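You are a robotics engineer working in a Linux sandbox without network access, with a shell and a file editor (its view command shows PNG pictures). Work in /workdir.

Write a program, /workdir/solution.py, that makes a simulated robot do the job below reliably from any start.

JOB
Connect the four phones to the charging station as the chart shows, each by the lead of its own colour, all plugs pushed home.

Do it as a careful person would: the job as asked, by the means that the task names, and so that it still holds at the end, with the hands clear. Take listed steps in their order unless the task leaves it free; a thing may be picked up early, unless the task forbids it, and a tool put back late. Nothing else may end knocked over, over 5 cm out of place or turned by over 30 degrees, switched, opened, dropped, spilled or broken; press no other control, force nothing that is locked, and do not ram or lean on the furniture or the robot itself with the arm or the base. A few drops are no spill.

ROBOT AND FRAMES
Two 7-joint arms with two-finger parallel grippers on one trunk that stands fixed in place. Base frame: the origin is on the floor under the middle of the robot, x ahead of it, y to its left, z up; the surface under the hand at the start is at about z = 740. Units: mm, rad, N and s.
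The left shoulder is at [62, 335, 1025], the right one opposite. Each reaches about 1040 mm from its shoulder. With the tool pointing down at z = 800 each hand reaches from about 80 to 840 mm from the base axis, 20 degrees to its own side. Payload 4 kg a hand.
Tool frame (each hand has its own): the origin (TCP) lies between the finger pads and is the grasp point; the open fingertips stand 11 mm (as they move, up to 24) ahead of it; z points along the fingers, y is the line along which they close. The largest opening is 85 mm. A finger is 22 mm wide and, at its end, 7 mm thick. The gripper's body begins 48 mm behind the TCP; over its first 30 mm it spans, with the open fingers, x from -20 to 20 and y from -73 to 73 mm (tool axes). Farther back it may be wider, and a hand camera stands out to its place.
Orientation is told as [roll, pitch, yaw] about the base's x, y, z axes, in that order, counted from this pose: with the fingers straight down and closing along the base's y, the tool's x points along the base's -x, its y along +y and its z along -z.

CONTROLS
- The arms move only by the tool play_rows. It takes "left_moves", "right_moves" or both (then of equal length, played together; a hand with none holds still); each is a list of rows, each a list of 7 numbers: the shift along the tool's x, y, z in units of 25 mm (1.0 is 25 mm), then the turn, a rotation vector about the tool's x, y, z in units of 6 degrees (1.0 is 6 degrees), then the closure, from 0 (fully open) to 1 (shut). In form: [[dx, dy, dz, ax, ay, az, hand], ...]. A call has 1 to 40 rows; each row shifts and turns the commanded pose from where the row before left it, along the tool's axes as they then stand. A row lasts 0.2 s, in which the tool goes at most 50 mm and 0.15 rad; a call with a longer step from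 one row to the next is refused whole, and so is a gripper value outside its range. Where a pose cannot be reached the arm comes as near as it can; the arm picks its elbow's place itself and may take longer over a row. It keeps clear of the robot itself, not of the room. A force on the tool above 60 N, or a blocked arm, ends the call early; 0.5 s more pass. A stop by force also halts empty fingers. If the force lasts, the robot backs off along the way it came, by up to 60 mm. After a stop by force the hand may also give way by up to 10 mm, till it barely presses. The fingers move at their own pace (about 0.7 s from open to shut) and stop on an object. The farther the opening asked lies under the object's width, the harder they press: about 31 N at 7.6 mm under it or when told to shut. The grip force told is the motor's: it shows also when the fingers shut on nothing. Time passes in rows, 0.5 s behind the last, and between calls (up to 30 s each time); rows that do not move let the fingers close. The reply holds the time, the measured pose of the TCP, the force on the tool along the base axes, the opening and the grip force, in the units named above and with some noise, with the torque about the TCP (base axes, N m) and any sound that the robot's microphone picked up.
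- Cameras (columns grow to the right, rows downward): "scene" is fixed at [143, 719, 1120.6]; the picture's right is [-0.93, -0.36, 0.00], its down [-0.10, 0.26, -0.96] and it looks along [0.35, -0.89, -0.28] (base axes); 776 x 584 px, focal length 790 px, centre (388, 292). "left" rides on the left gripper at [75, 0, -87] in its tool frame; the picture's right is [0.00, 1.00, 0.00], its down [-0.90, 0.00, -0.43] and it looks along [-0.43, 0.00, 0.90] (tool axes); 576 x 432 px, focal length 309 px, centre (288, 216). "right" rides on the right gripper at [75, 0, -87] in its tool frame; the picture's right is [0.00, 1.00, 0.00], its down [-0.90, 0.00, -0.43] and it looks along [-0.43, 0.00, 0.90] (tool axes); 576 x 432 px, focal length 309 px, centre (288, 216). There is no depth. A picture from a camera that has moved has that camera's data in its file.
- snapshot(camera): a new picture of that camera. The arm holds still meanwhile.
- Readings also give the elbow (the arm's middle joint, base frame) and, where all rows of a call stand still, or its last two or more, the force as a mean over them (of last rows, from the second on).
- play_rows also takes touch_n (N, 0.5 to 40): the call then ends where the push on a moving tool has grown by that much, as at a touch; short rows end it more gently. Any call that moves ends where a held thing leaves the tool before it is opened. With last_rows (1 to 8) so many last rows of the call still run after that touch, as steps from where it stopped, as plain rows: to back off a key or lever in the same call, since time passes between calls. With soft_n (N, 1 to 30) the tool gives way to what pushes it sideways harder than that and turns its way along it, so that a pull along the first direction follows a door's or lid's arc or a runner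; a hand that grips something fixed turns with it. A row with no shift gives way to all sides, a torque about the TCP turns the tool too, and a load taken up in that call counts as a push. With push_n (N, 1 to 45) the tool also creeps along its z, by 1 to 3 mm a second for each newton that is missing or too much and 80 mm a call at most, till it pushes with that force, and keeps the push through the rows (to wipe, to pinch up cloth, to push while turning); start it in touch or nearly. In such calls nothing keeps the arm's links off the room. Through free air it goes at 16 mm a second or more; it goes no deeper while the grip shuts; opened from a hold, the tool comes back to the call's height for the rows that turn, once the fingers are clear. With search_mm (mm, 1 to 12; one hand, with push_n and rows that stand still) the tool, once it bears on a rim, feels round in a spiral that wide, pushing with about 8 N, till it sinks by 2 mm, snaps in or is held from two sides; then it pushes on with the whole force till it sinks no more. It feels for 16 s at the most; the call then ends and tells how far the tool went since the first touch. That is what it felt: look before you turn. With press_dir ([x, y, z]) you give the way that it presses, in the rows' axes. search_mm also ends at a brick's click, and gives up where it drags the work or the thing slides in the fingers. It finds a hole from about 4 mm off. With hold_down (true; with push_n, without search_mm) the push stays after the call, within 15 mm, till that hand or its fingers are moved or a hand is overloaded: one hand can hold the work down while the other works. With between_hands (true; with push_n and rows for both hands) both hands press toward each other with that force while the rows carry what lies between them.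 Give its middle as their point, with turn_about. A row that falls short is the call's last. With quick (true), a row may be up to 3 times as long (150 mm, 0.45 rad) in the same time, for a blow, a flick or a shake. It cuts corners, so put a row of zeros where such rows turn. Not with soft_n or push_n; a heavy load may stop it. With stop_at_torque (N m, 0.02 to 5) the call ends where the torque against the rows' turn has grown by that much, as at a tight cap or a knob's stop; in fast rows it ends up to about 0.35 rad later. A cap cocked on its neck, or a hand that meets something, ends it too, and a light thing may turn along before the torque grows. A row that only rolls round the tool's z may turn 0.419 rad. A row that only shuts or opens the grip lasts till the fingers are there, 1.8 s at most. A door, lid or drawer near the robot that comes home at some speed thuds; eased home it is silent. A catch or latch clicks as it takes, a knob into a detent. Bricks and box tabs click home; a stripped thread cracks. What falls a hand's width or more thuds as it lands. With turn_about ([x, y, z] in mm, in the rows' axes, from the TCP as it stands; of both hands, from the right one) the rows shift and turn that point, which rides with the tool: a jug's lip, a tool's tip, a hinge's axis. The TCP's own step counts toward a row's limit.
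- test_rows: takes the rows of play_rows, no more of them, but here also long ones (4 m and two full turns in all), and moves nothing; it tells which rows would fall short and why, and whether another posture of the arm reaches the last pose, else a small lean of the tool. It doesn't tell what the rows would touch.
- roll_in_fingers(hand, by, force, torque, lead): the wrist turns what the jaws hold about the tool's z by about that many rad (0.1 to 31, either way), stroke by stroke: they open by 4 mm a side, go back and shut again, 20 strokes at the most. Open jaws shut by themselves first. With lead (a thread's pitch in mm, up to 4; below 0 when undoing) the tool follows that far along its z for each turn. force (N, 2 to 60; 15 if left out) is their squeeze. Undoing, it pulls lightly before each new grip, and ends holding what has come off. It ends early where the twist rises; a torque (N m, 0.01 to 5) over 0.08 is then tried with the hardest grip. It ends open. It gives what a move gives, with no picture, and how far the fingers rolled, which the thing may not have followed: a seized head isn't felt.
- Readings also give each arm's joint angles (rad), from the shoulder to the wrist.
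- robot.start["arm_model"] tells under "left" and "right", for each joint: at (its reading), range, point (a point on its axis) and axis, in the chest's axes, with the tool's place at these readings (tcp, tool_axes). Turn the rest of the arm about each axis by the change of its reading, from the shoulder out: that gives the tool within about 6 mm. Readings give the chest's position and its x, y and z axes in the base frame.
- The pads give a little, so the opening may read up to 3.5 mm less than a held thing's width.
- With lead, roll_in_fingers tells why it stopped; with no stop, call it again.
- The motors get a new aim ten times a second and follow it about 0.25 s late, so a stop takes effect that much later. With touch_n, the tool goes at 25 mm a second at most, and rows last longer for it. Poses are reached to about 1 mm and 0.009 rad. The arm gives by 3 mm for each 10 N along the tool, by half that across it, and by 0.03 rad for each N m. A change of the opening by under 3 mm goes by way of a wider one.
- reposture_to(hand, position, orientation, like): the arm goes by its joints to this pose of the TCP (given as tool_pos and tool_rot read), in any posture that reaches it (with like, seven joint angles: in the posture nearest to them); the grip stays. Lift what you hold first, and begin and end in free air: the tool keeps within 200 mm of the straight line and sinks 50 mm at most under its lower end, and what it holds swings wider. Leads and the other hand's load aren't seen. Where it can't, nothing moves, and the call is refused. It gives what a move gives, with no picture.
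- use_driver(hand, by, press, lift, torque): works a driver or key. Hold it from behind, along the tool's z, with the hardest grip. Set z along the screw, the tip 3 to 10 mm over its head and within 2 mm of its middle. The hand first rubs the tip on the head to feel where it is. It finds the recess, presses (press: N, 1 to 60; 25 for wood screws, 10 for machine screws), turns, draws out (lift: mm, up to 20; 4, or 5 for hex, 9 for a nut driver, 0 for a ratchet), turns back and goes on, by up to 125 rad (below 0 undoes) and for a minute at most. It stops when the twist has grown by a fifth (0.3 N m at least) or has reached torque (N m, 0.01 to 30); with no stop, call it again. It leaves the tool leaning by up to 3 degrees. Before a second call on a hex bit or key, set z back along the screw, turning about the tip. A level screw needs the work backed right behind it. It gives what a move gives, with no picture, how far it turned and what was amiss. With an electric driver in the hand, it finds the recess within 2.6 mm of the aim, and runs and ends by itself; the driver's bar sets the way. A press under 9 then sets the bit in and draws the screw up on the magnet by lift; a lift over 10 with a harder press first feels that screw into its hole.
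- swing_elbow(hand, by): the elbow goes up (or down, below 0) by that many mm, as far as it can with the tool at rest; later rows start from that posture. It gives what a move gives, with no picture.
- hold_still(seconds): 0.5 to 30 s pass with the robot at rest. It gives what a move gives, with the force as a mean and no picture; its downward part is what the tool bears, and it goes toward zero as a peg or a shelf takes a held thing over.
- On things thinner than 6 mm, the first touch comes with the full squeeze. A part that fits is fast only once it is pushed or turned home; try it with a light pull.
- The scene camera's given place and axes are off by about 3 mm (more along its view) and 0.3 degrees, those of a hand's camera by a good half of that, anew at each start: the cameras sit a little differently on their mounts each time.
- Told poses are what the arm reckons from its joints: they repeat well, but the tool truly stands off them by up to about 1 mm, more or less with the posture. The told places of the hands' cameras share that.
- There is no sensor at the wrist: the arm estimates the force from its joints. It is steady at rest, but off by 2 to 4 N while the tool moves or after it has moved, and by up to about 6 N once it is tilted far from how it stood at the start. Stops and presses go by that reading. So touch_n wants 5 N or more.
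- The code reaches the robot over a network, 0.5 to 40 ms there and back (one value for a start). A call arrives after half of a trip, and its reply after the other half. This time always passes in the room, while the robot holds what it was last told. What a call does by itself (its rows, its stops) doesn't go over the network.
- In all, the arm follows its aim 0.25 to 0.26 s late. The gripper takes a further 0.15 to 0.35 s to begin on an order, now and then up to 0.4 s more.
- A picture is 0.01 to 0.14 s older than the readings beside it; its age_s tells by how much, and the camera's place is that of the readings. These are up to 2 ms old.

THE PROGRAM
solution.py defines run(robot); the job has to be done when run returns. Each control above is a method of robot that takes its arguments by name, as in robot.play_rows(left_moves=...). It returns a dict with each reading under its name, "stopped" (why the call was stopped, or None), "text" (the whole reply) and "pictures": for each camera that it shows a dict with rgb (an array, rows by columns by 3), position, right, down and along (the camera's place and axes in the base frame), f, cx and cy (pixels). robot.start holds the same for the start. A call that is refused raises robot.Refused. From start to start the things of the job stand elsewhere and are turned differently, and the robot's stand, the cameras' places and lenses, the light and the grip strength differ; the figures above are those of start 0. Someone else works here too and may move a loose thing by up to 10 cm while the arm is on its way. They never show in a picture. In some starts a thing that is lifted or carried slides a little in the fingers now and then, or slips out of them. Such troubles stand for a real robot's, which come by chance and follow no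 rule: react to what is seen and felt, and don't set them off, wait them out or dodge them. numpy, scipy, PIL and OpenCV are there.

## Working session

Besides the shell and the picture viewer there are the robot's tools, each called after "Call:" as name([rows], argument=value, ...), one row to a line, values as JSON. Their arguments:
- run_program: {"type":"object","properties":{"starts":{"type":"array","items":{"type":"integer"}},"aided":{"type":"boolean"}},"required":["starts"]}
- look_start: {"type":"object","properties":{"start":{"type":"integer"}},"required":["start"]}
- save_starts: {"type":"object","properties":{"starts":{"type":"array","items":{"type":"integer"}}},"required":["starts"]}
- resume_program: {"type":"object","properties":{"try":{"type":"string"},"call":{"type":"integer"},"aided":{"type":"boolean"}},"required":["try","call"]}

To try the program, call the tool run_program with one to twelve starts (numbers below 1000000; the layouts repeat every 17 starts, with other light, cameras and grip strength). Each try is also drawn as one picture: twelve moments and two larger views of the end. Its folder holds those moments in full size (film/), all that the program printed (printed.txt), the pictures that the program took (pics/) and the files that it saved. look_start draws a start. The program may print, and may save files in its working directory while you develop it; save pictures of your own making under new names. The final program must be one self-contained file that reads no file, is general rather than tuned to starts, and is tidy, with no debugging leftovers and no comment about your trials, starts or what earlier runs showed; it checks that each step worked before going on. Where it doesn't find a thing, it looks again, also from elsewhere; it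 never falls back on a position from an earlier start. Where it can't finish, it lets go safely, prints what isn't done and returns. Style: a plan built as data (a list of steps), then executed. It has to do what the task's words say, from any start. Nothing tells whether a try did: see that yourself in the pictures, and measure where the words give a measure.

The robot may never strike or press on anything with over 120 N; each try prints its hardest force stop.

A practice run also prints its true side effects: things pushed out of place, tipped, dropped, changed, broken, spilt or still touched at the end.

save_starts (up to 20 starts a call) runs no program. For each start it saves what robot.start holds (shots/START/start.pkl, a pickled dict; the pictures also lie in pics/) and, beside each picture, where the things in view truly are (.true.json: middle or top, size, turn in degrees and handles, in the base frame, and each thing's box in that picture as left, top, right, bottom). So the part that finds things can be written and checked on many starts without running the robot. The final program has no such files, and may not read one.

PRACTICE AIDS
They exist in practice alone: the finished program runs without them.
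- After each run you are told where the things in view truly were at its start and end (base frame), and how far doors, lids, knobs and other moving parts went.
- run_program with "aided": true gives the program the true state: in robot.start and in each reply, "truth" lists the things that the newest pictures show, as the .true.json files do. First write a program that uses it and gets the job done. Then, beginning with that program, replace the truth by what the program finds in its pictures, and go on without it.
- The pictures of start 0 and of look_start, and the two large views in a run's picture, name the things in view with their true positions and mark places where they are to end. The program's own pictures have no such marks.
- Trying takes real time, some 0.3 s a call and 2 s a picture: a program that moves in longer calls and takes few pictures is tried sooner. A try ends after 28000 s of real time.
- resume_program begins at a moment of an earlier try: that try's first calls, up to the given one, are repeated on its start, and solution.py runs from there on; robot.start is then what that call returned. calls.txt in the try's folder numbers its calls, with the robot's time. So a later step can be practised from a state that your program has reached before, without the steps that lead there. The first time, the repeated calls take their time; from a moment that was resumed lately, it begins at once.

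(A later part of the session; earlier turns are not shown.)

```bash
cd /workdir && cat src/p6_plan.py src/p7_hand.py
```

```text
# ---------------------------------------------------------------- planning

Step = namedtuple("Step", "action colour kind spot", defaults=[None] * 3)
Layout = namedtuple("Layout", "leads covers")
Choice = namedtuple("Choice", "cost steps lead")

LANES = np.arange(-250.0, 290.0, 22.0)      # across the mat, where a lead can be laid aside
LANE_HALF_WIDTH = 35.0
LOOP_DEPTH = 185.0              # a connected lead's loop reaches no farther from the station
LEAST_ROOM = 0.5                # beside each finger, to take hold of a plug
BARRED = 30.0                   # the cost of what should not be done; a move costs about 1


def seated(colour, kind, socket):
    """The plug as it sits when it is home in its socket."""
    return Plug(colour, kind, socket - [SHAPES[kind].body / 2, 0, 0], 0.0, plugged=True)


def lying(colour, kind, spot):
    """The plug as it lies on the mat, pointing at the station."""
    return Plug(colour, kind, np.r_[spot, SHAPES[kind].height / 2], 0.0)


def u_shaped(*plugs):
    """The lead between two plugs that point at the station."""
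    plugs = {plug.kind: plug for plug in plugs}
    start, end, t = plugs["wide"].tail, plugs["slim"].tail, np.linspace(0, 1, 40)[:, None]
    curves = [start + (end - start) * t ** 2 * (3 - 2 * t) - [4 * depth, 0] * t * (1 - t)
              for depth in range(110, 190, 5)]
    curve = min(curves, key=lambda line: abs(run_along(line)[-1] - CABLE_LENGTH))
    return Lead(plugs, resampled(curve, CABLE_POINTS))


def landing_in(lane):
    """Where the hanging plug of a lead comes down in a lane."""
    return np.array([-85.0, lane - np.sign(lane) * LANE_HALF_WIDTH])


def resting_in(lane):
    """Where the held plug of a lead is set down in a lane."""
    return np.array([-55.0, lane + np.sign(lane) * LANE_HALF_WIDTH])


def other_leads(leads, colour):
    """Spots that cover all leads but one."""
    return np.vstack([FAR_AWAY, *(lead.points for name, lead in leads.items() if name != colour)])


def obstacles(leads, plug):
    """Spots of all that is not this plug or the stretch of cable next to it."""
    own = leads[plug.colour]
    return np.vstack([own.course_from(plug.kind)[20:], own.plugs[OTHER_END[plug.kind]].points,
                      other_leads(leads, plug.colour)])


def room(spot, yaw, width, things):
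    """How far the fingers can open from a thing of this width without meeting other things."""
    axes = turn(yaw)[:2, :2]
    along, across = np.abs((things - spot) @ axes).T
    beside = np.where(along < FINGER_HALF_WIDTH + CABLE_RADIUS + 1.5, across, np.inf).min()
    corners = spot + grid([-11, 11], [-width / 2 - 13, width / 2 + 13]).reshape(-1, 2) @ axes.T
    knuckles = spot + grid([-18, 18], [-50, 50]).reshape(-1, 2) @ axes.T
    if np.any((corners[:, 0] > -3) & (np.abs(corners[:, 1]) < BENCH_HALF_WIDTH)):
        return -np.inf
    if np.any((knuckles[:, 0] > 4) & (np.abs(knuckles[:, 1]) < STATION_HALF_WIDTH)):
        return -np.inf
    return min(beside - CABLE_RADIUS - width / 2 - FINGER_THICKNESS, 20.0)


def room_round(plug, things):
    return room(plug.spot(-GRIP_BACK), plug.yaw, plug.shape.width, things)


def crowding(spot, things):
    """0 if the strip is clear on which a hanging plug is laid down to a spot, up to 3 if not."""
    along, across = (things - spot).T
    gap = np.hypot(np.maximum(np.abs(along - 10) - 25, 0), across).min()
    return 3 * max(1 - gap / 45, 0) ** 2


def covered_at(layout, colour, kind):
    """Where other leads lie across a cable: indices along its course from one of its plugs."""
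    marks = [index for (_, lower), indices in layout.covers.items() if lower == colour
             for index in indices]
    return sorted(index if kind == "wide" else CABLE_POINTS - 1 - index for index in marks)


def hoisting_spot(layout, colour, kind):
    """Over where a lead that is lifted by this plug comes free with the least dragging."""
    course = layout.leads[colour].course_from(kind)
    last = (covered_at(layout, colour, kind) or [CABLE_POINTS - 1])[-1]
    return np.maximum(course[max(last - 3, 0)], (-220.0, -np.inf))


def pinching_place(layout, plug):
    """Where to pinch a cable so that its loose plugs hang free: spot, yaw, length that hangs."""
    lead, things = layout.leads[plug.colour], other_leads(layout.leads, plug.colour)
    course, middle = lead.course_from(plug.kind), CABLE_POINTS // 2
    whole = len(lead.loose) == 2
    near = [index for index in covered_at(layout, plug.colour, plug.kind) if index < 14]
    wanted = middle if whole else 5 + max([2, *near])

    def place(index):
        return course[index], bearing(course[index - 2] - course[index + 2])

    def ease(index):
        own = course[np.abs(np.arange(CABLE_POINTS) - index) > 8]
        space = room(*place(index), 2 * CABLE_RADIUS, np.vstack([own, things]))
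        return min(space, 6) + 5 * min(space - 2, 0) - 0.7 * abs(index - wanted)

    index = max(range(3, wanted + 16), key=ease)
    pieces = max(index, CABLE_POINTS - 1 - index) if whole else index
    return *place(index), CABLE_LENGTH * pieces / (CABLE_POINTS - 1) + 20


class Planner:
    """Orders the moves so that leads are taken from the top and no loop covers a loose lead."""

    def __init__(self, sockets, arms, handicaps):
        self.sockets, self.arms, self.handicaps = sockets, arms, handicaps
        self.connected = {colour: u_shaped(*(seated(colour, kind, sockets[colour, kind]) for kind in SHAPES))
                          for colour in COLOURS}
        self.aside = {(colour, kind, lane): u_shaped(lying(colour, kind, resting_in(lane)),
                                                     lying(colour, OTHER_END[kind], landing_in(lane)))
                      for colour in COLOURS for kind in SHAPES for lane in LANES}

    def plan(self, layout):
        """The cheapest list of steps that connects all leads; begun leads are finished first."""
        begun, untouched = ([colour for colour, lead in layout.leads.items() if len(lead.loose) == count]
                            for count in (1, 2))
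        orders = itertools.product(itertools.permutations(begun), itertools.permutations(untouched))
        plans = [self.plan_for(layout, first + then) for first, then in orders]
        dbg("   cost", min(plan[0] for plan in plans))
        return min(plans, key=lambda plan: plan[0])[1]

    def plan_for(self, layout, order):
        cost, steps = 0.0, []
        while order:
            blocking = self.in_the_way(layout, order) if len(steps) < 18 else []
            colour = min(blocking, key=lambda name: self.burial(layout, name), default=order[0])
            choices = (self.ways_aside(layout, colour, order, blocking) if blocking
                       else self.ways_in(layout, colour))
            choice = min(choices, key=lambda choice: choice.cost)
            cost, steps = cost + choice.cost, steps + choice.steps
            covers = {pair: marks for pair, marks in layout.covers.items() if colour not in pair}
            if blocking:
                covers.update({(colour, name): [CABLE_POINTS // 2] for name in order
                               if name != colour and are_close(choice.lead, layout.leads[name])})
            else:
                order = order[1:]
            layout = Layout({**layout.leads, colour: choice.lead}, covers)
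        return cost, steps

    def in_loop(self, lead, colour, margin):
        """Whether a lead lies where the loop of that colour will."""
        sides = [self.sockets[colour, kind][1] for kind in SHAPES]
        x, y = lead.points.T
        return np.any((x > -LOOP_DEPTH) & (y > min(sides) - margin) & (y < max(sides) + margin))

    def in_the_way(self, layout, order):
        """The loose leads that have to be laid aside before the first of the order is connected."""
        def above(names):
            found = set()
            for _ in order:
                found |= {upper for upper, lower in layout.covers if lower in names | found}
            return found

        first = order[0]
        loose = [name for name in order if len(layout.leads[name].loose) == 2]
        blocking = {name for name in loose if name in above({name})
                    or name != first and self.in_loop(layout.leads[name], first, 10)}
        if first in loose and min(self.taking_in(layout, first, kind) for kind in SHAPES) >= BARRED:
            blocking.add(first)
        blocking |= above(blocking | {first})
        return [name for name in loose if name in blocking]

    def burial(self, layout, colour):
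        """How hard it is to lift a lead out from among the others."""
        easiest = min(self.taking(layout, colour, kind) for kind in SHAPES)
        return 3 * len(covered_at(layout, colour, "wide")) + min(easiest, 5)

    def reaching(self, *spots):
        """The cost of one hand having to get to all of these spots."""
        stretch = min(max(arm.stretch(spot) for spot in spots) for arm in self.arms)
        return stretch / 2000 + BARRED * (stretch > EASY_REACH)

    def taking(self, layout, colour, kind):
        """The cost of taking hold of a plug and lifting what hangs on it."""
        lead = layout.leads[colour]
        space = room_round(lead.plugs[kind], obstacles(layout.leads, lead.plugs[kind]))
        if space < LEAST_ROOM or lead.plugs[kind].hidden:
            return BARRED
        cost = self.handicaps[colour, kind] + max(1 - space / 10, 0)
        if len(lead.loose) == 2 and (marks := covered_at(layout, colour, kind)):
            trapped = any(len(layout.leads[upper].loose) < 2 for upper, lower in layout.covers if lower == colour)
            cost += BARRED * trapped + 2 * (1 - marks[0] / CABLE_POINTS)
        return cost

    def taking_in(self, layout, colour, kind):
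        ends = [plug.centre for plug in layout.leads[colour].loose]
        return self.taking(layout, colour, kind) + self.reaching(*ends, self.connected[colour].plugs[kind].tail)

    def ways_aside(self, layout, colour, order, blocking):
        lead, things = layout.leads[colour], other_leads(layout.leads, colour)
        sooner = order[:order.index(colour)]
        taking = {kind: self.taking(layout, colour, kind) for kind in SHAPES}
        kind = min(taking, key=taking.get)
        action = "lay_aside" if taking[kind] < BARRED else "lift_out"
        for lane in LANES:
            laid = self.aside[colour, kind, lane]
            ends = [plug.centre for plug in laid.loose]
            cost = 1 + min(taking[kind], 4) + crowding(landing_in(lane), things) + crowding(resting_in(lane), things)
            cost += self.reaching(*ends, *(plug.centre for plug in lead.loose), ends[1] + [HANG_AHEAD, 0, 0])
            cost += self.reaching(*ends, self.connected[colour].plugs["wide"].tail) / 10
            for name in sooner:
                cost += self.in_loop(laid, name, 24) * (BARRED if name == order[0] else 1.5)
            for name in order:
                if name != colour and are_close(laid, layout.leads[name]):
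                    cost += BARRED if name in (order[0], *blocking) else 2.0 if name in sooner else 0.4
            yield Choice(cost, [Step(action, colour, kind, np.array([-70.0, lane]))], laid)

    def ways_in(self, layout, colour):
        lead, things, done = layout.leads[colour], other_leads(layout.leads, colour), self.connected[colour]
        for kind in (plug.kind for plug in lead.loose):
            last = Step("plug_in", colour, kind)
            if len(lead.loose) == 2:
                action, held, cost = "bring_in", OTHER_END[kind], self.taking_in(layout, colour, OTHER_END[kind])
            else:
                yield Choice(self.taking_in(layout, colour, kind), [last], done)
                action, held, cost = "lift_out", kind, 4.0
            first, second = (self.sockets[colour, end][1] for end in (OTHER_END[kind], kind))
            for x, share in itertools.product((-75.0, -100.0), np.linspace(0.2, 1.0, 9)):
                spot = np.array([x, first + share * (second - first)])
                effort = self.reaching(spot + [HANG_AHEAD, 0], *(plug.centre for plug in lead.loose))
                yield Choice(cost + effort + crowding(spot, things) + 0.5 * abs(share - 0.5),
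                             [Step(action, colour, held, spot), last], done)


# ---------------------------------------------------------------- handling a plug

HANG_LENGTH = 380.0             # of a lead that hangs from one plug,
HANG_BEHIND = 45.0              # and how far behind that plug its stiff cable hangs
LAYING = [(HANG_AHEAD, HANG_LENGTH + 20), (22, HANG_LENGTH - 40), (-28, 200)]   # ahead, height
PROBES = [(0, 0), (0, 1.8), (0, -1.8), (1.5, 0), (-1.5, 0), (0, 3.6)]   # sideways, upward


def body_ends(view, plug):
    """Where the top of the plug's body is seen to begin and end, counted forward from its centre."""
    shape, along = plug.shape, span(24, 0.2)
    lines = grid(along, [2.2 - shape.width / 2, shape.width / 2 - 2.2], [shape.height / 2])[:, :, 0]
    shown = view.sample(view.strength[COLOURS.index(plug.colour)], plug.centre + lines @ turn(plug.yaw).T)
    rise = ndimage.gaussian_filter1d(shown.mean(axis=1), 2, order=1)
    rear = np.argmax(rise * (np.abs(along + shape.body / 2 + 3) < 8))
    front = np.argmax(-rise * (np.abs(along - shape.body / 2) < 8))
    return along[[rear, front]]


class Grip:
    """A plug between the fingers of an arm."""

    def __init__(self, arm, plug, yaw):
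        """Close in on the plug with two looks, take hold of it and check the hold."""
        self.arm, shape = arm, plug.shape
        view = arm.look_from([*plug.spot(-9), 187], yaw)
        pose, filled, _ = fit_body([view], plug, [5, 5, 0, 0.2, 0])
        if filled < 0.6:
            raise Trouble(f"{plug} is not where it was")
        plug = replace(plug, centre=pose[:3], yaw=yaw + wrap(pose[3] - yaw))
        foreign = np.argwhere(~np.isin(view.label, (-1, COLOURS.index(plug.colour))) & ~view.near[COLOURS.index(plug.colour)])
        things = view.at_height(np.vstack([foreign[:, ::-1], (0, 0)]), plug.centre[2])[:, :2]
        space = room_round(plug, things) + CABLE_RADIUS
        if space < -FINGER_THICKNESS / 2:
            raise Awkward(f"there is no room for the fingers beside {plug}")
        opening = shape.width + np.clip(space + 2, 4.5, 10)
        arm.travel(fingertips_at(plug.spot(-GRIP_BACK), plug.centre[2] + 36, plug.yaw), opening)
        pose, filled, _ = fit_body([view, arm.look()], plug, [4, 4, 6, 0.1, 0])
        dbg("   fit", plug.centre, pose, filled, space)
        if filled < 0.6:
            raise Trouble(f"{plug} has moved")
        if pose[2] < shape.height / 2 + 3:
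            pose[2] = shape.height / 2
        self.plug = plug = replace(plug, centre=pose[:3], yaw=pose[3])
        down = fingertips_at(plug.spot(-GRIP_BACK), plug.centre[2] - shape.height / 2 + 0.3, plug.yaw)
        if not (arm.go(shifted(down, z=12), step=12.0) and arm.go(down, step=4.0, pressing=True)):
            raise Awkward(f"the fingers did not get down to {plug}")
        arm.grip(0.0)
        self.height = arm.pose[2] - plug.centre[2]
        self.back = GRIP_BACK
        self.ends = body_ends(arm.look(), self.held)
        dbg("   ends", self.ends, "height", self.height, "width", arm.width)
        if not self.firm:
            arm.grip(opening)
            raise Awkward(f"the fingers did not close squarely on {plug}")

    @property
    def firm(self):
        return abs(self.arm.width - self.plug.shape.width) < 0.8

    @property
    def held(self):
        """The plug where the hand now has it."""
        return replace(self.plug, centre=self.arm.place_of([-self.back, 0, self.height]), yaw=self.arm.pose[3])

    def pose_for(self, plug):
        """The pose of the hand that gives the held plug this place and yaw."""
        return pose_of(plug.centre, plug.yaw, point=[-self.back, 0, self.height])

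    def move(self, *poses, step=18.0):
        arrived = self.arm.go(*poses, step=step)
        if self.arm.width < self.plug.shape.height - 2:
            raise Trouble(f"{self.plug} slipped out of the fingers")
        return arrived

    def carry(self, pose):
        return self.move(raised(self.arm.aim), raised(pose), pose)

    def bring_along(self, over, spot):
        """Lift the whole lead clear over one spot and lay its other plug down at another."""
        arm, yaw = self.arm, self.arm.aim[3]
        top = over + HANG_BEHIND * heading(yaw)
        self.move(raised(arm.aim), fingertips_at(top, HANG_LENGTH - 40, yaw))
        self.move(fingertips_at(top, HANG_LENGTH + 60, yaw), step=8.0)
        self.move(fingertips_at(spot + [HANG_AHEAD, 0], HANG_LENGTH + 60), step=12.0)
        arm.wait(2.0)
        self.move(*(fingertips_at(spot + [x, 0], z) for x, z in LAYING), step=12.0)

    def release(self):
        self.arm.grip(self.plug.shape.width + 8)
        self.arm.go(shifted(self.arm.aim, x=-3, z=45), step=15.0)

    def set_down(self, spot, yaw=0.0):
        down = self.pose_for(replace(self.plug, centre=np.r_[spot, self.plug.shape.height / 2 + 0.5], yaw=yaw))
        if self.carry(shifted(down, z=12)):
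            self.arm.go(down, step=5.0, pressing=True)
        self.release()

    def press(self, goal):
        """Push the plug forward to its goal; True if it snapped home."""
        arm = self.arm
        arm.go(shifted(self.pose_for(goal), x=goal.shape.metal + 1.5), step=2.0, pressing=True)
        short = goal.centre[0] - self.held.centre[0]
        snapped = "snap" in str(arm.reading.get("heard"))
        dbg("   press short", short, snapped)
        arm.go(shifted(arm.aim, x=arm.pose[0] - arm.aim[0] + 0.5), step=4.0, pressing=True)
        return snapped

    def insert(self, socket):
        """Line the plug up with the socket by sight and push it home, feeling round if it jams."""
        arm, plug = self.arm, self.plug
        stand_off = plug.shape.metal + 14
        if not self.carry(shifted(self.pose_for(seated(plug.colour, plug.kind, socket)), x=-stand_off)):
            return False
        for sideways, upward in PROBES:
            if not self.firm:
                break
            view = arm.look()
            ends = body_ends(view, self.held)
            seen = find_socket(view, plug.kind, socket)
            dbg("   slide", ends - self.ends, "socket", None if seen is None else seen - socket, find_socket.score)
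            goal = seated(plug.colour, plug.kind, (socket if seen is None else seen) + [0, sideways, upward])
            goal.centre[0] -= ends[1] - plug.shape.body / 2
            arm.go(shifted(self.pose_for(goal), x=-plug.shape.metal - 3), step=5.0)
            if self.press(goal):
                return True
            arm.go(shifted(self.pose_for(goal), x=-stand_off), step=5.0)
        return False


def is_home(view, plug):
    """Whether a view from above shows no metal between the plug's body and what it is in."""
    along = np.arange(-70, 8, 0.25)
    own = view.strength[COLOURS.index(plug.colour)]

    def coloured(offsets):
        lines = grid(along, plug.centre[1] + np.array(offsets), [plug.centre[2] + plug.shape.height / 2])
        return view.sample(own, lines[:, :, 0]).min(axis=1) > 0.45

    face = along[coloured([-22, -14, 14, 22]).argmax()] if plug.kind == "slim" else -1.5
    share = coloured([-1.5, 1.5])[(along > face - 3.5) & (along < face - 0.5)].mean()
    dbg("   home?", plug, face, share, along[coloured([-1.5, 1.5])][-1:])
    return share > 0.6
```

```bash
cd /workdir && cat src/p8_job.py dev/hook.py
```

```text
# ---------------------------------------------------------------- the job

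MOST_STEPS = 22


class Job:
    """What the robot knows of the job, and the steps that it can take."""

    def __init__(self, robot):
        self.robot = robot
        self.arms = [Arm(robot, side) for side in SIDE]
        self.numerals, self.sockets, self.slides, self.layout = None, {}, {}, None
        self.plugged, self.handicaps = set(), Counter()

    def nearest_arm(self, spot):
        return min(self.arms, key=lambda arm: arm.stretch(np.asarray(spot, float)))

    def find_phones(self):
        """Look down on the table till all phones are seen; their row gives a first frame."""
        for arm in self.arms:
            arm.park()
        spots = {}
        for place in ([400, 0, 510], [480, 110, 480], [450, -90, 480], [300, 40, 480]):
            view = self.arms[0].look_from(place)
            found = {colour: find_phone(view, colour) for colour in COLOURS if colour not in spots}
            spots.update({colour: phone[0] for colour, phone in found.items() if phone})
            if len(spots) == len(COLOURS):
                break
        else:
            raise Trouble("not all of the phones can be seen")
        row = sorted(spots.values(), key=lambda spot: spot[1])
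        middle, yaw = np.mean(row, axis=0), bearing(row[-1] - row[0]) - np.pi / 2
        for arm in self.arms:
            arm.set_frame(np.r_[middle, 0], yaw)
        for colour, spot in spots.items():
            self.sockets[colour, "slim"] = np.r_[0.6, (spot - middle) @ heading(yaw + np.pi / 2), SHAPES["slim"].socket_z]

    def line_up_arms(self):
        """Each arm measures its camera's mount, then finds the station and the sockets on its side."""
        for arm in self.arms:
            for place in ([-240, 100, 187], [-200, 170, 187], [-270, 20, 187], [-170, 60, 187]):
                arm.travel(camera_at(np.multiply(place, [1, arm.sign, 1])), FULL_OPENING)
                view = arm.look(in_tool_axes=True)
                arm.mat, error = view.mat, mount_error(view, arm.width)
                if error:
                    arm.camera_shift, arm.camera_turn = error
                    break
            for place, pitch in (([-135, 0, 125], -0.6), ([-105, 10, 160], -0.35), ([-160, -15, 125], -0.7)):
                station = find_station(arm.look_from(place, pitch=pitch))
                if station:
                    break
            else:
                raise Trouble("the station's ports can't be seen")
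            arm.set_frame(*station)
            self.numerals = port_numerals(arm.look())
            mine = {key: socket for key, socket in self.sockets.items() if socket[1] * arm.sign > 0}
            view = arm.look_from([-105, np.mean([s[1] for s in mine.values()]), 160], pitch=-0.35)
            for key, socket in mine.items():
                seen = find_socket(view, "slim", socket)
                self.sockets[key] = socket if seen is None else seen
                dbg("socket", key, socket, seen)
            arm.park()

    def read_chart(self):
        arm, chart = self.nearest_arm([0, 0]), {}
        for place, pitch in (([-130, 0, 290], -0.9), ([-70, 50, 250], -0.9), ([-70, -50, 250], -0.9), ([-160, 0, 220], -1.1)):
            chart.update(read_chart(arm.look_from(place, pitch=pitch), self.numerals))
            if len(set(chart.values())) == len(COLOURS):
                break
        else:
            raise Trouble("the chart can't be read")
        print("chart:", ", ".join(f"{colour} to port {chart[colour] + 1}" for colour in COLOURS))
        for colour, port in chart.items():
            self.sockets[colour, "wide"] = np.array([0, port_offsets()[port], SHAPES["wide"].socket_z])

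    def map_leads(self):
        """Look over the mat with both hands: where each plug is and how the cables lie."""
        central, views = self.nearest_arm([0, 0]), []
        for arm in sorted(self.arms, key=lambda arm: arm.aim[2]):
            places = [(-65, 0, 0.27), (-160, 0, 0.45)] * (arm is central) + [(-160, 190, 0.45), (-80, 210, 0.05)]
            views += [arm.look_from([x, arm.sign * y, 285], pitch=pitch) for x, y, pitch in places]
            arm.park()
        clouds, leads = colour_clouds(views), {}
        self.slides = {colour: phone_slide(clouds[colour], self.sockets[colour, "slim"]) for colour in COLOURS}
        if any(self.slides.values()):
            dbg_map(self, clouds, leads, None)
            return
        self.plugged = {key for key in self.plugged if is_seen(views, seated(*key, self.sockets[key]))}
        for colour, cloud in clouds.items():
            home = [seated(*key, self.sockets[key]) for key in self.plugged if key[0] == colour]
            if lead := find_lead(views, cloud, colour, home):
                leads[colour] = lead
        self.layout = Layout(leads, find_covers(views, clouds, leads))
        dbg_map(self, clouds, *self.layout)

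    def choose_hand(self, spot, yaws, goals):
        """The arm and its yaw for a grip at a spot; one that also reaches the goals is preferred."""
        def effort(choice):
            arm, yaw = choice
            far = max(arm.stretch(place) for place in (spot, *goals))
            return far + 300 * (far > EASY_REACH) + 50 * abs(yaw - 0.5 * arm.sign)

        choices = [(arm, wrap(yaw) + 2 * np.pi * turns) for arm in self.arms for yaw in yaws for turns in (0, arm.sign)]
        for arm, yaw in sorted(choices, key=effort):
            grip = fingertips_at(spot, 0, yaw - 0.08 * arm.sign)
            view = camera_at([*(spot - 9 * heading(yaw)), 187], yaw)
            if -1.4 < yaw * arm.sign < 5.0 and arm.can_go(view, grip):
                return arm, yaw
        raise Awkward("neither hand can get at a lead")

    def take(self, colour, kind, *goals):
        lead = self.layout.leads[colour]
        plug, ends = lead.plugs[kind], [plug.centre for plug in lead.loose]
        arm, yaw = self.choose_hand(plug.spot(-GRIP_BACK), [plug.yaw], [*ends, *goals])
        return Grip(arm, plug, yaw)

    def free_spot(self, plug, near):
        """A spot on the mat close to near, with room round the plug."""
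        things = obstacles(self.layout.leads, plug)

        def cost(spot):
            space = room_round(lying(plug.colour, plug.kind, spot), things)
            return np.linalg.norm(spot - near[:2]) - 8 * min(space, 12)

        return min(grid(np.arange(-200, -45, 10), span(230, 10)).reshape(-1, 2), key=cost)

    def push_home(self, grip):
        key = grip.plug.colour, grip.plug.kind
        home = seated(*key, self.sockets[key])
        if np.linalg.norm(grip.held.centre - home.centre) < 12:
            grip.press(home)
        elif not grip.insert(self.sockets[key]):
            grip.set_down(self.free_spot(grip.plug, grip.arm.pose))
            raise Trouble(f"{grip.plug} did not go in")
        grip.release()
        self.plugged.add(key)

    def plug_in(self, colour, kind, _):
        """Take the last loose plug of a lead to its socket."""
        self.push_home(self.take(colour, kind, self.sockets[colour, kind] - [25, 0, 0]))

    def bring_in(self, colour, kind, spot):
        """Carry a lead over the others by a plug, lay its other end at a spot and plug this one in."""
        grip = self.take(colour, kind, self.sockets[colour, kind] - [25, 0, 0], spot + [HANG_AHEAD, 0])
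        grip.bring_along(hoisting_spot(self.layout, colour, kind), spot)
        self.handicaps[colour, OTHER_END[kind]] = 0
        self.push_home(grip)

    def lay_aside(self, colour, kind, spot):
        """Carry a lead over the others by a plug and lay it down in the lane of a spot."""
        landing, resting = landing_in(spot[1]), resting_in(spot[1])
        grip = self.take(colour, kind, landing + [HANG_AHEAD, 0], resting)
        grip.bring_along(hoisting_spot(self.layout, colour, kind), landing)
        grip.set_down(resting)
        self.handicaps[colour, OTHER_END[kind]] = 0
        self.handicaps[colour, kind] = 0.3      # the bend that hanging leaves in the cable tips it

    def lift_out(self, colour, kind, spot):
        """Lift plugs that can't be taken as they lie by their cable, and lay them at a spot."""
        lead = self.layout.leads[colour]
        place, yaw, length = pinching_place(self.layout, lead.plugs[kind])
        ends = np.mean([plug.tail for plug in lead.loose], axis=0)
        last = spot - [0.85 * length - 15, 0]
        arm, yaw = self.choose_hand(place, [yaw, yaw + np.pi], [ends, spot])
        turned = arm.sign * np.clip(arm.sign * (yaw - bearing(ends - place)), -0.8, 4.8)
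        dbg("   pinch", place, yaw, turned, length)
        down = fingertips_at(place, 0.3, yaw)
        if not (arm.travel(shifted(down, z=15), opening=14.0) and arm.go(down, step=4.0, pressing=True)):
            raise Trouble(f"the fingers did not get down to the {colour} cable")
        arm.grip(0.0)
        if not 1.0 < arm.width < 5.0:
            raise Trouble(f"the fingers missed the {colour} cable")
        over = 0.7 * ends + 0.3 * place
        arm.go(fingertips_at(over, 0.8 * length, yaw), fingertips_at(over, length + 70, yaw), step=8.0)
        arm.go(fingertips_at(spot + [15, 0], length + 70, turned), step=12.0)
        arm.wait(2.0)
        arm.go(fingertips_at(spot + [15, 0], length - 10, turned),
               fingertips_at((spot + last) / 2, 0.6 * length, turned), fingertips_at(last, 4, turned), step=8.0)
        arm.grip(14.0)
        for plug in lead.loose:
            self.handicaps[colour, plug.kind] = 0

    def push_back(self, colour, kind, _):
        """Slide a phone back into its holder, a finger to each side of its socket."""
        socket = self.sockets[colour, kind]
        arm = self.nearest_arm(socket)
        home = fingertips_at(socket - [FINGER_HALF_WIDTH - 2, 0, 0], socket[2] - 3)
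        if arm.travel(shifted(home, x=-self.slides[colour] - 10), opening=28.0):
            arm.go(home, shifted(home, x=-6), step=4.0, pressing=True)

    def check_plugs(self):
        """Look straight down on every socket; a plug that is not home counts as loose again."""
        for colour, kind in sorted(self.plugged, key=lambda key: self.sockets[key][1]):
            socket = self.sockets[colour, kind]
            arm = self.nearest_arm(socket)
            for other in self.arms:
                if other is not arm:
                    other.park()
            if not is_home(arm.look_from([-12, socket[1], 200], pitch=0.25), seated(colour, kind, socket)):
                print("NOT HOME", colour, kind)
        arm.park()

    def let_go(self):
        """Lay down what a hand may still hold, and open it."""
        for arm in self.arms:
            if arm.opening == 0:
                arm.grip(arm.width + 10)

    def connect_leads(self):
        planner, troubles = Planner(self.sockets, self.arms, self.handicaps), 0
        for _ in range(MOST_STEPS):
            self.map_leads()
            plan = [Step("push_back", colour, "slim") for colour, slide in self.slides.items() if slide]
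            plan = plan or planner.plan(self.layout)
            dbg("PLAN", [s.action[:3] + " " + s.kind[0] + s.colour[0] + ("" if s.spot is None else "@%d" % s.spot[1]) for s in plan])
            if not plan:
                return
            step = plan[0]
            try:
                getattr(self, step.action)(*step[1:])
            except Trouble as trouble:
                print(trouble)
                dbg("TROUBLE", trouble)
                self.let_go()
                self.handicaps[step.colour, step.kind] += BARRED if isinstance(trouble, Awkward) else 1.5
                troubles += 1
                if troubles > 4:
                    return


def run(robot):
    job = Job(robot)
    for step in (job.find_phones, job.line_up_arms, job.read_chart, job.connect_leads, job.check_plugs):
        step()
    dbg_end(job)


# ======== development hook
import pickle as _pk, time as _time
np.set_printoptions(precision=2,suppress=True,linewidth=200)
_N=[0]; _LOG=open('log.txt','w'); _TR={}
def dbg(*a): print(*a,file=_LOG,flush=True)
_look0=Arm.look; _go0=Arm.go
def _look(self,in_tool_axes=False):
    import sys
    rb=self.robot
    class W:
        def snapshot(s,**k):
            s.L=rb.snapshot(**k); return s.L
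    w=W(); self.robot=w
    try: v=_look0(self,in_tool_axes)
    finally: self.robot=rb
    f=sys._getframe(1)
    while f.f_code.co_name in ('look_from','<listcomp>','<genexpr>'): f=f.f_back
    _N[0]+=1; name='v%03d_%s_%s'%(_N[0],self.side[0],f.f_code.co_name)
    tr={}
    for t in w.L.get('truth') or []:
        if 'plug' in t['name'] or 'phone' in t['name']:
            tr[t['name']]=(((np.array(t['centre'])-self.origin)@self.frame).round(1).tolist(),t['yaw']+90,t['tilt'],t['foot_top_z'][0]-740,t['foot_top_z'][1]-740)
    _TR.update(tr)
    _pk.dump(dict(rgb=v.rgb.astype(np.uint8),position=v.position,axes=v.axes,focal=v.focal,centre=v.centre+.5,mat=v.mat,pose=self.pose,width=self.width,origin=self.origin,frame=self.frame,truth=tr,side=self.side),open(name+'.pkl','wb'))
    dbg('  LOOK',name)
    return v
def _go(self,*poses,**k):
    ok=_go0(self,*poses,**k); r=self.reading
    dbg('    go %s t=%.1f'%(self.side[0],r['t']),poses[-1],'err',(self.pose-poses[-1])*[1,1,1,100,100,100],'F',r[self.side+'_force'],'w',self.width,r.get('heard',''),'q',np.round(r[self.side+'_joint angles'],1),'' if ok else 'NOT OK '+str(r['stopped'])+str([k for k in r if 'reach' in k]))
    return ok
Arm.look=_look; Arm.go=_go
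PAL={'red':(255,40,40),'green':(0,220,0),'yellow':(255,255,0),'blue':(40,110,255)}
def px(p): p=np.asarray(p)[...,:2]-MAP_CORNER; return np.rint(np.stack([MAP_SIZE[1]-1-p[...,1],MAP_SIZE[0]-1-p[...,0]],-1)).astype(np.int32)
_M=[0]
def dbg_map(job,clouds,leads,overlaps):
    im=np.zeros(MAP_SIZE+(3,),np.uint8)
    cv2.rectangle(im,tuple(px([0,250]).tolist()),tuple(px([119,-250]).tolist()),(60,60,60),-1); cv2.line(im,tuple(px([-281,350]).tolist()),tuple(px([-281,-399]).tolist()),(90,90,90))
    for c,P in clouds.items():
        q=px(P); im[q[:,1],q[:,0]]=np.array(PAL[c])*np.clip(0.6+P[:,2:]/60,0,1)
    for l in leads.values():
        cv2.polylines(im,[px(l.course)],False,(200,200,200),1)
        for p in l.plugs.values():
            if not p.plugged: cv2.arrowedLine(im,tuple(px(p.tail).tolist()),tuple(px(p.spot(25)).tolist()),(255,255,255) if p.kind=='wide' else (255,0,255),1,tipLength=.25)
    for (a,b),L in (overlaps or {}).items():
        for s in L: cv2.circle(im,tuple(px(leads[b].course[s]).tolist()),8,PAL[a],1)
    _M[0]+=1; cv2.imwrite('map%02d.png'%_M[0],im[...,::-1])
    _pk.dump({c:(l.course,{k:(p.centre,p.yaw,p.plugged) for k,p in l.plugs.items()}) for c,l in leads.items()},open('map%02d.pkl'%_M[0],'wb'))
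    dbg('MAP',_M[0],' | '.join('%s%s %s %.0f'%(p.kind[0],p.colour[0],p.centre.round().astype(int),np.degrees(p.yaw)) for l in leads.values() for p in l.plugs.values() if not p.plugged))
    if _TR: dbg('TRUE',' | '.join('%s%s %s %.0f t%.0f'%(n[0],n[5],np.round(t[0]).astype(int),t[1],t[2]-90) for n,t in _TR.items() if 'plug' in n))
def dbg_end(job):
    print('END',len(job.plugged),'maps',_M[0],)
```

```bash
cd /workdir && cat src/p4_bench.py src/p5_leads.py
```

```text
# ---------------------------------------------------------------- station, phones and chart

def outline(length, width, count):
    """Points along the sides of a centred rectangle, and their outward normals."""
    points, normals = [], []
    for s in (1, -1):
        for t in np.linspace(-0.38, 0.38, count):
            points += [(t * length, s * width / 2), (s * length / 2, t * width)]
            normals += [(0, s), (s, 0)]
    return np.array(points), np.array(normals, float)


def level(points, z):
    return np.concatenate([points, np.full(points.shape[:-1] + (1,), z)], axis=-1)


def find_phone(view, colour):
    """The socket's spot and the yaw of the phone whose case is a ring of this colour, or None."""
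    ring, normals = outline(PHONE_SIZE[0] - 3, PHONE_SIZE[1] - 3, 14)
    own = np.clip(view.strength[COLOURS.index(colour)] * 1.6, 0, 1)
    dark = (view.grey < 0.7 * view.mat.mean()).astype(np.float32)
    spots = view.position[:2] + grid(np.arange(-150, 550, 2), span(500, 2))
    flat_own, flat_dark = (view.sample(image, level(spots, PHONE_TOP)) for image in (own, dark))
    flat_own = cv2.dilate(flat_own, np.ones((3, 3)))
    screen = cv2.blur(flat_dark, (15, 45))
    best, guess = 0.0, None
    for yaw in span(0.7, 0.05):
        kernel = np.zeros((81, 81), np.float32)
        cells = np.rint(ring @ turn(yaw)[:2, :2].T / 2 + 40).astype(int)
        kernel[cells[:, 0], cells[:, 1]] = 1 / len(ring)
        match = cv2.filter2D(flat_own, -1, kernel) * (0.7 + 0.3 * screen)
        if match.max() > best:
            best, guess = match.max(), np.r_[spots.reshape(-1, 2)[match.argmax()], yaw]
    if best < 0.55:
        return None
    smooth = cv2.GaussianBlur(own, (0, 0), 1.0)

    def inner_edge(pose):
        case, glass = ((ring + inset * normals) @ turn(pose[2])[:2, :2].T + pose[:2] for inset in (-0.5, -4.5))
        return np.mean(view.sample(smooth, level(case, PHONE_TOP)) - view.sample(smooth, level(glass, PHONE_TOP)))

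    pose, _ = maximise(inner_edge, guess, [2, 2, 0.03])
    return pose[:2] - heading(pose[2]) * PHONE_SIZE[0] / 2, pose[2]


def rim_score(view, kind, centres, yaw=0.0):
    """How well a thin light rim of an empty socket shows round each of the centres."""
    points, normals = outline(*SHAPES[kind].rim, 7)
    pale = np.log(view.rgb.min(axis=2) + 20)
    inner, rim, outer = (
        view.sample(pale, centres[..., None, :] + (points + reach * normals) @ turn(yaw)[:, 1:].T)
        for reach in (-1.3, 0.0, 1.3))
    return np.tanh(2 * np.minimum(rim - inner, 2 * (rim - outer))).mean(axis=-1)


def find_socket(view, kind, near):
    """The place of the empty socket near where it is expected, or None. A phone may have slid."""
    places = near + grid(span(7.5, 0.3) - 1.5, span(4.5, 0.3), [0]).reshape(-1, 3)
    scores = rim_score(view, kind, places)
    find_socket.score = scores.max()
    return places[scores.argmax()] if scores.max() > 0.3 else None


def port_offsets():
    """The ports' places along the station's front, from the left."""
    return PORT_PITCH * ((PORT_COUNT - 1) / 2 - np.arange(PORT_COUNT))


def find_station(view):
    """The origin and yaw of the station's frame from a view of its row of ports, or None."""
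    def score(spots, yaw=0.0, scale=1.0):
        ports = grid([0], scale * port_offsets(), [SHAPES["wide"].socket_z]).reshape(-1, 3)
        return rim_score(view, "wide", level(spots, 0)[..., None, :] + ports @ turn(yaw).T, yaw)

    spots = grid(span(14, 0.5), span(12, 0.5)).reshape(-1, 2)
    guesses = spots[np.argsort(score(spots).mean(axis=1))[-6:]]
    fits = [maximise(lambda p: score(p[:2], *p[2:]).mean(), [*guess, 0, 1], [0.5, 0.5, 0.01, 0.01])
            for guess in guesses]
    (*spot, yaw, scale), _ = max(fits, key=lambda fit: fit[1])
    return (np.r_[spot, 0], yaw) if score(np.array(spot), yaw, scale).min() > 0.15 else None


def glyph(image):
    """The last light character in a dark image, at a set size, or None."""
    image = (image - image.min()) / (np.percentile(image, 98) - image.min() + 1e-6)
    light = image > 0.55
    runs, count = ndimage.label(light.sum(axis=0) > 1)
    if not count:
        return None
    columns = np.flatnonzero(runs == count)
    rows = np.flatnonzero(light[:, columns].any(axis=1))
    cut = image[rows[0]:rows[-1] + 1, columns[0]:columns[-1] + 1]
    cut = cv2.GaussianBlur(cv2.resize(cut, (16, 28)), (0, 0), 1.2)
    return (cut - cut.mean()) / (np.linalg.norm(cut - cut.mean()) + 1e-6)


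def port_numerals(view):
    """The numeral over each of the station's ports."""
    patch = grid([0], -span(9, 0.25), SHAPES["wide"].socket_z + 16.3 - span(8.8, 0.25))[0]
    return [glyph(view.sample(view.grey, patch + [0, offset, 0]).T) for offset in port_offsets()]


def chart_labels(view):
    """For each dark label on the chart: the colour of the line that leads to it, and its numeral."""
    grey, label = view.grey[::-1, ::-1].copy(), view.label[::-1, ::-1].astype(np.float32)
    dark = (grey < 0.5 * cv2.dilate(cv2.blur(grey, (3, 3)), np.ones((31, 31)))) & (label < 0)
    dark = cv2.morphologyEx(ndimage.binary_fill_holes(dark).astype(np.uint8), cv2.MORPH_OPEN, np.ones((11, 11)))
    for contour in cv2.findContours(dark, cv2.RETR_EXTERNAL, cv2.CHAIN_APPROX_NONE)[0]:
        points = contour[:, 0].astype(np.float32)
        corners = points[[(points @ way).argmax() for way in ((-1, -1), (1, -1), (1, 1), (-1, 1))]]
        width, height = np.linalg.norm(corners[1] - corners[0]), np.linalg.norm(corners[2] - corners[1])
        if height < 14 or not 1.8 < width / height < 4.2 or cv2.contourArea(contour) < 0.85 * width * height:
            continue
        upright = cv2.getPerspectiveTransform(corners, np.float32([(60, 0), (260, 0), (260, 72), (60, 72)]))
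        line = cv2.warpPerspective(label, upright, (260, 72), flags=cv2.INTER_NEAREST, borderValue=-1)[22:50, :50]
        shares = [np.mean(line == index) for index in range(len(COLOURS))]
        text = cv2.warpPerspective(grey, upright, (260, 72))[4:-4, 66:-6]
        ground, letters = np.percentile(text[12:-12, 20:-20], [15, 85])
        numeral = glyph(text)
        if max(shares) > 0.1 and letters > 2 * ground + 20 and numeral is not None:
            yield COLOURS[int(np.argmax(shares))], numeral


def read_chart(view, numerals):
    """Colour -> index of the port, for the rows of the chart that can be read beyond doubt."""
    chart = {}
    for colour, numeral in chart_labels(view):
        likeness = np.array([np.sum(numeral * other) for other in numerals])
        second, best = np.sort(likeness)[-2:]
        if best > 0.7 and best > second + 0.1:
            chart[colour] = int(likeness.argmax())
    return chart


# ---------------------------------------------------------------- seeing the leads

MAP_CORNER, MAP_SIZE = np.array([-380.0, -420.0]), (500, 860)
Fit = namedtuple("Fit", "pose filled gain")


@dataclass
class Plug:
    colour: str
    kind: str
    centre: np.ndarray          # of the coloured body
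    yaw: float                  # the way the metal tip points
    plugged: bool = False
    hidden: bool = False        # known only as the end of its cable

    @property
    def shape(self):
        return SHAPES[self.kind]

    def spot(self, along, across=0.0):
        return self.centre[:2] + turn(self.yaw)[:2, :2] @ (along, across)

    @property
    def tail(self):
        return self.spot(-self.shape.body / 2)

    @property
    def points(self):
        """Spots that cover the plug."""
        shape = self.shape
        along = np.linspace(-shape.body / 2, shape.body / 2 + shape.metal - 2, 6)
        local = grid(along, span(shape.width / 2 - CABLE_RADIUS, 5)).reshape(-1, 2)
        return self.centre[:2] + local @ turn(self.yaw)[:2, :2].T

    def __str__(self):
        return f"the {self.kind} {self.colour} plug"


@dataclass(eq=False)
class Lead:
    plugs: dict                 # by kind
    course: np.ndarray          # of the cable, from the wide plug to the slim one

    def course_from(self, kind):
        return self.course if kind == "wide" else self.course[::-1]

    @cached_property
    def loose(self):
        return [plug for plug in self.plugs.values() if not plug.plugged]

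    @cached_property
    def points(self):
        return np.vstack([self.course, *(plug.points for plug in self.plugs.values())])


@cache
def are_close(lead, other):
    return cKDTree(lead.points).query(other.points)[0].min() < 12


def colour_clouds(views):
    """For each colour, the points in space where it shows: each pixel at the height that fits the other views."""
    heights = np.arange(CABLE_RADIUS, 72, 3)
    points, labels = [], []
    for view in views:
        pixels = np.argwhere(view.label >= 0)[:, ::-1]
        own = view.label[view.label >= 0]
        ray = np.stack([view.at_height(pixels, z) for z in heights])
        votes = np.maximum(sum(other.shows(ray, own) for other in views if other is not view), 0)
        points.append(ray[(votes - 0.01 * heights[:, None]).argmax(axis=0), np.arange(len(own))])
        labels.append(own)
    points, labels = np.concatenate(points), np.concatenate(labels)
    cells = points[:, :2] - MAP_CORNER
    on_phones = (points[:, 0] > -2) & (np.abs(points[:, 1]) < BENCH_HALF_WIDTH)
    keep = np.all((cells >= 0) & (cells < np.array(MAP_SIZE) - 1), axis=1) & ~on_phones
    return {colour: points[keep & (labels == index)] for index, colour in enumerate(COLOURS)}


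def from_above(cloud):
    """A map of millimetre cells, 1 where the cloud has points."""
    image = np.zeros(MAP_SIZE[::-1], np.float32)
    cells = np.rint(cloud[:, :2] - MAP_CORNER).astype(int)
    image[cells[:, 1], cells[:, 0]] = 1
    return cv2.morphologyEx(image, cv2.MORPH_CLOSE, np.ones((3, 3)))


def phone_slide(cloud, socket):
    """How far the phone with this socket has been drawn out of its holder."""
    image, half = cv2.dilate(from_above(cloud), np.ones((7, 3))), PHONE_SIZE[1] / 2 - 1.5
    for slide in range(100, 5, -1):
        parts = [grid([1 - slide], span(half - 5, 1)), grid(np.arange(2 - slide, -3), [-half, half])]
        if all(lookup(image, part + socket[:2] - MAP_CORNER).mean() > 0.85 for part in parts):
            return slide
    return 0


def is_seen(views, plug):
    """Whether the views show the plug's colour where its body should be."""
    points = plug.centre + grid(span(8, 4), span(3, 3), [0]).reshape(-1, 3)
    votes = np.array([view.shows(points, COLOURS.index(plug.colour)) for view in views])
    return np.sum(votes > 0) > 2 * np.sum(votes < 0)


def find_plug(cloud, colour, kind, other=None):
    """The best match in the cloud for a plug's body with its cable leaving it, away from the other plug."""
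    length, width = SHAPES[kind].body / 2, SHAPES[kind].width / 2
    parts = [(grid(span(length - 1, 3), span(width - 0.5, 2.5)), 1.0),
             (grid(span(length, 3), [-width - 4, width + 4]), -0.5),
             (grid([length + 4, length + 7], span(width, 2.5)), -0.25),
             (grid(span(6, 2) - length - 10, [0]), 0.3),
             (grid(span(4, 4) - length - 9, [-6.5, 6.5]), -0.15)]
    stencil = np.concatenate([part.reshape(-1, 2) for part, _ in parts])
    weights = np.concatenate([np.full(part.size // 2, 2 * weight / part.size) for part, weight in parts])
    image = from_above(cloud)
    cells = 2.0 * np.argwhere(cv2.blur(image, (9, 9))[::2, ::2] > 0.68)[:, ::-1]
    if other:
        cells = cells[np.linalg.norm(cells + MAP_CORNER - other.centre[:2], axis=1) > (28 if other.plugged else 12)]
    if not len(cells):
        return None
    yaws = np.linspace(-np.pi, np.pi, 60, endpoint=False)
    scores = np.array([lookup(image, cells[:, None] + stencil @ turn(yaw)[:2, :2].T) @ weights for yaw in yaws])
    best_yaw, best_cell = np.unravel_index(scores.argmax(), scores.shape)
    if scores.max() < 0.7:
        return None
    spot = cells[best_cell] + MAP_CORNER
    top = np.median(cloud[np.linalg.norm(cloud[:, :2] - spot, axis=1) < 7, 2])
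    return Plug(colour, kind, np.r_[spot, max(top, SHAPES[kind].height / 2)], yaws[best_yaw])


def fit_body(views, plug, freedom):
    """The centre, yaw and pitch at which the plug's body best fills its colour in the views.

    freedom tells how far each of the five may stray. Also gives the share that is filled.
    """
    index, shape = COLOURS.index(plug.colour), plug.shape
    corners = grid([-0.5, 0.5], [-0.5, 0.5], [-0.5, 0.5]).reshape(-1, 3) * (shape.body, shape.width, shape.height)
    patches = []
    for view in views:
        size = 22 * view.focal / np.linalg.norm(plug.centre - view.position)
        pixels = (np.rint(view.project(plug.centre)) + grid(*[np.arange(-int(size), size)] * 2)).reshape(-1, 2)
        own = np.clip(view.strength[index] / 0.85, 0, 1) - 0.5
        patches.append((view, pixels, lookup(own * np.isin(view.label, (-1, index)), pixels)))

    def overlaps(pose):
        for view, pixels, own in patches:
            hull = cv2.convexHull(view.project(pose[:3] + corners @ turn(*pose[3:]).T).astype(np.float32))[:, 0]
            normals = heading(bearing(np.roll(hull, -1, axis=0) - hull) - np.pi / 2)
            outside = (normals @ pixels.T - np.sum(normals * hull, axis=1, keepdims=True)).max(axis=0)
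            inside = 0.5 - 0.5 * np.tanh(outside)
            yield inside @ own, inside.sum()

    start, freedom = np.r_[plug.centre, plug.yaw, 0.0], np.asarray(freedom, float)
    free = np.diag(freedom)[freedom > 0]
    change, total = maximise(lambda c: sum(gain for gain, _ in overlaps(start + c @ free)) - c @ c,
                         np.zeros(len(free)), np.full(len(free), 0.4))
    pose = start + change @ free
    return Fit(pose, min(0.5 + gain / area for gain, area in overlaps(pose)), total)


def trace_cable(cloud, start, end=None):
    """The smoothest line of the cable's length along its colour from a plug, to the other if it is known."""
    stride, bends = 6.0, np.array([0.0, 0.08, -0.08, 0.2, -0.2, 0.4, -0.4, 0.7, -0.7])
    gap = cv2.distanceTransform(1 - from_above(cloud).astype(np.uint8), cv2.DIST_L2, 3)
    miss = cv2.GaussianBlur(np.minimum(gap, 5) + (gap > 0), (0, 0), 1.2)
    paths, yaws, costs = start.tail[None, None], np.array([start.yaw + np.pi]), np.zeros(1)
    best, course = np.inf, None
    for count in range(1, int(1.1 * CABLE_LENGTH / stride)):
        yaws = (yaws[:, None] + bends).ravel()
        heads = np.repeat(paths[:, -1], len(bends), axis=0) + stride * heading(yaws)
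        costs = (costs[:, None] + 8 * bends ** 2).ravel() + lookup(miss, heads - MAP_CORNER, 6.0)
        left = np.linalg.norm(heads - (end.tail if end else heads), axis=1)
        order = np.argsort(costs + np.maximum(left + count * stride - 1.1 * CABLE_LENGTH, 0))
        _, first = np.unique(np.rint(np.c_[heads / 3, wrap(yaws) / 0.25][order]) @ (1e6, 1e3, 1), return_index=True)
        keep = order[np.sort(first)[:500]]
        paths = np.concatenate([paths[keep // len(bends)], heads[keep, None]], axis=1)
        yaws, costs = yaws[keep], costs[keep]
        misfit = abs(count * stride - CABLE_LENGTH)
        total = costs + (2 * left[keep] + 10 * np.abs(wrap(yaws - end.yaw)) + 0.3 * misfit if end else 9 * misfit)
        if total.min() < best:
            best, course = total.min(), paths[total.argmin()]
    return resampled(np.vstack([course[:-1], end.tail]) if end else course, CABLE_POINTS)


def wideness(views, plug):
    """How much better a wide plug than a slim one fits the clearest view of this plug."""
    points = level(plug.points[:15], plug.centre[2])
    view = max(views, key=lambda view: view.shows(points, COLOURS.index(plug.colour)).mean()
               - np.linalg.norm(view.position - plug.centre) / 400)
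    start = replace(plug, centre=plug.centre * [1, 1, 0] + [0, 0, max(plug.centre[2] - 3, 3.5)])
    wide, slim = (fit_body([view], replace(start, kind=kind), [5, 5, 0, 0.3, 0]) for kind in SHAPES)
    return (wide.gain - slim.gain) / max(wide.gain, slim.gain, 1.0)


def find_lead(views, cloud, colour, seated_plugs):
    """The lead of this colour, given those of its plugs that are in their sockets, or None."""
    plugs = list(seated_plugs) or [find_plug(cloud, colour, "wide") or find_plug(cloud, colour, "slim")]
    if not plugs[0]:
        return None
    if len(plugs) == 1:
        kind = OTHER_END[plugs[0].kind]
        other = find_plug(cloud, colour, kind, plugs[0])
        if not other:
            course = trace_cable(cloud, plugs[0])
            yaw = bearing(course[-1] - course[-3])
            other = Plug(colour, kind, np.r_[course[-1] + 12 * heading(yaw), 4.0], yaw, hidden=True)
        plugs.append(other)
    if not seated_plugs:
        plugs.sort(key=lambda plug: 0.0 if plug.hidden else -wideness(views, plug))
        plugs = [replace(plug, kind=kind) for plug, kind in zip(plugs, SHAPES)]
    plugs = {plug.kind: plug for plug in plugs}
    return Lead(plugs, trace_cable(cloud, plugs["wide"], plugs["slim"]))


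def crossings(first, second):
    """Where two courses cross: the index along the first and the index along the second."""
    def cross(a, b):
        return a[..., 0] * b[..., 1] - a[..., 1] * b[..., 0]

    along_first, along_second = np.diff(first, axis=0)[:, None], np.diff(second, axis=0)[None]
    apart = second[None, :-1] - first[:-1, None]
    area = cross(along_first, along_second) + 1e-9
    s, t = cross(apart, along_second) / area, cross(apart, along_first) / area
    return np.argwhere((s >= 0) & (s < 1) & (t >= 0) & (t < 1))


def prominence(views, cloud, colour, piece):
    """High for a piece of cable that is raised or shows unbroken, as the upper one at a crossing does."""
    middle = piece.mean(axis=0)
    height = np.median(cloud[np.argsort(np.linalg.norm(cloud[:, :2] - middle, axis=1))[:60], 2])
    view = min(views, key=lambda view: np.linalg.norm(view.position[:2] - middle))
    line = resampled(piece, 25)
    across = heading(bearing(piece[-1] - piece[0]) + np.pi / 2) * span(2.5, 0.5)[:, None, None]
    shown = view.sample(view.strength[COLOURS.index(colour)], level(line + across, height))
    return min(shown.max(axis=0).min(), 0.8) + max(height - 8, 0) / 6


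def find_covers(views, clouds, leads):
    """(upper colour, lower colour) -> the indices along the lower's course where the two cross."""
    covers = {}
    for a, b in itertools.combinations(leads, 2):
        for i, j in crossings(leads[a].course, leads[b].course):
            of_a, of_b = (prominence(views, clouds[c], c, leads[c].course[max(k - 1, 0):k + 3])
                          for c, k in ((a, i), (b, j)))
            pair, index = ((a, b), j) if of_a > of_b else ((b, a), i)
            covers.setdefault(pair, []).append(index)
    return covers
```

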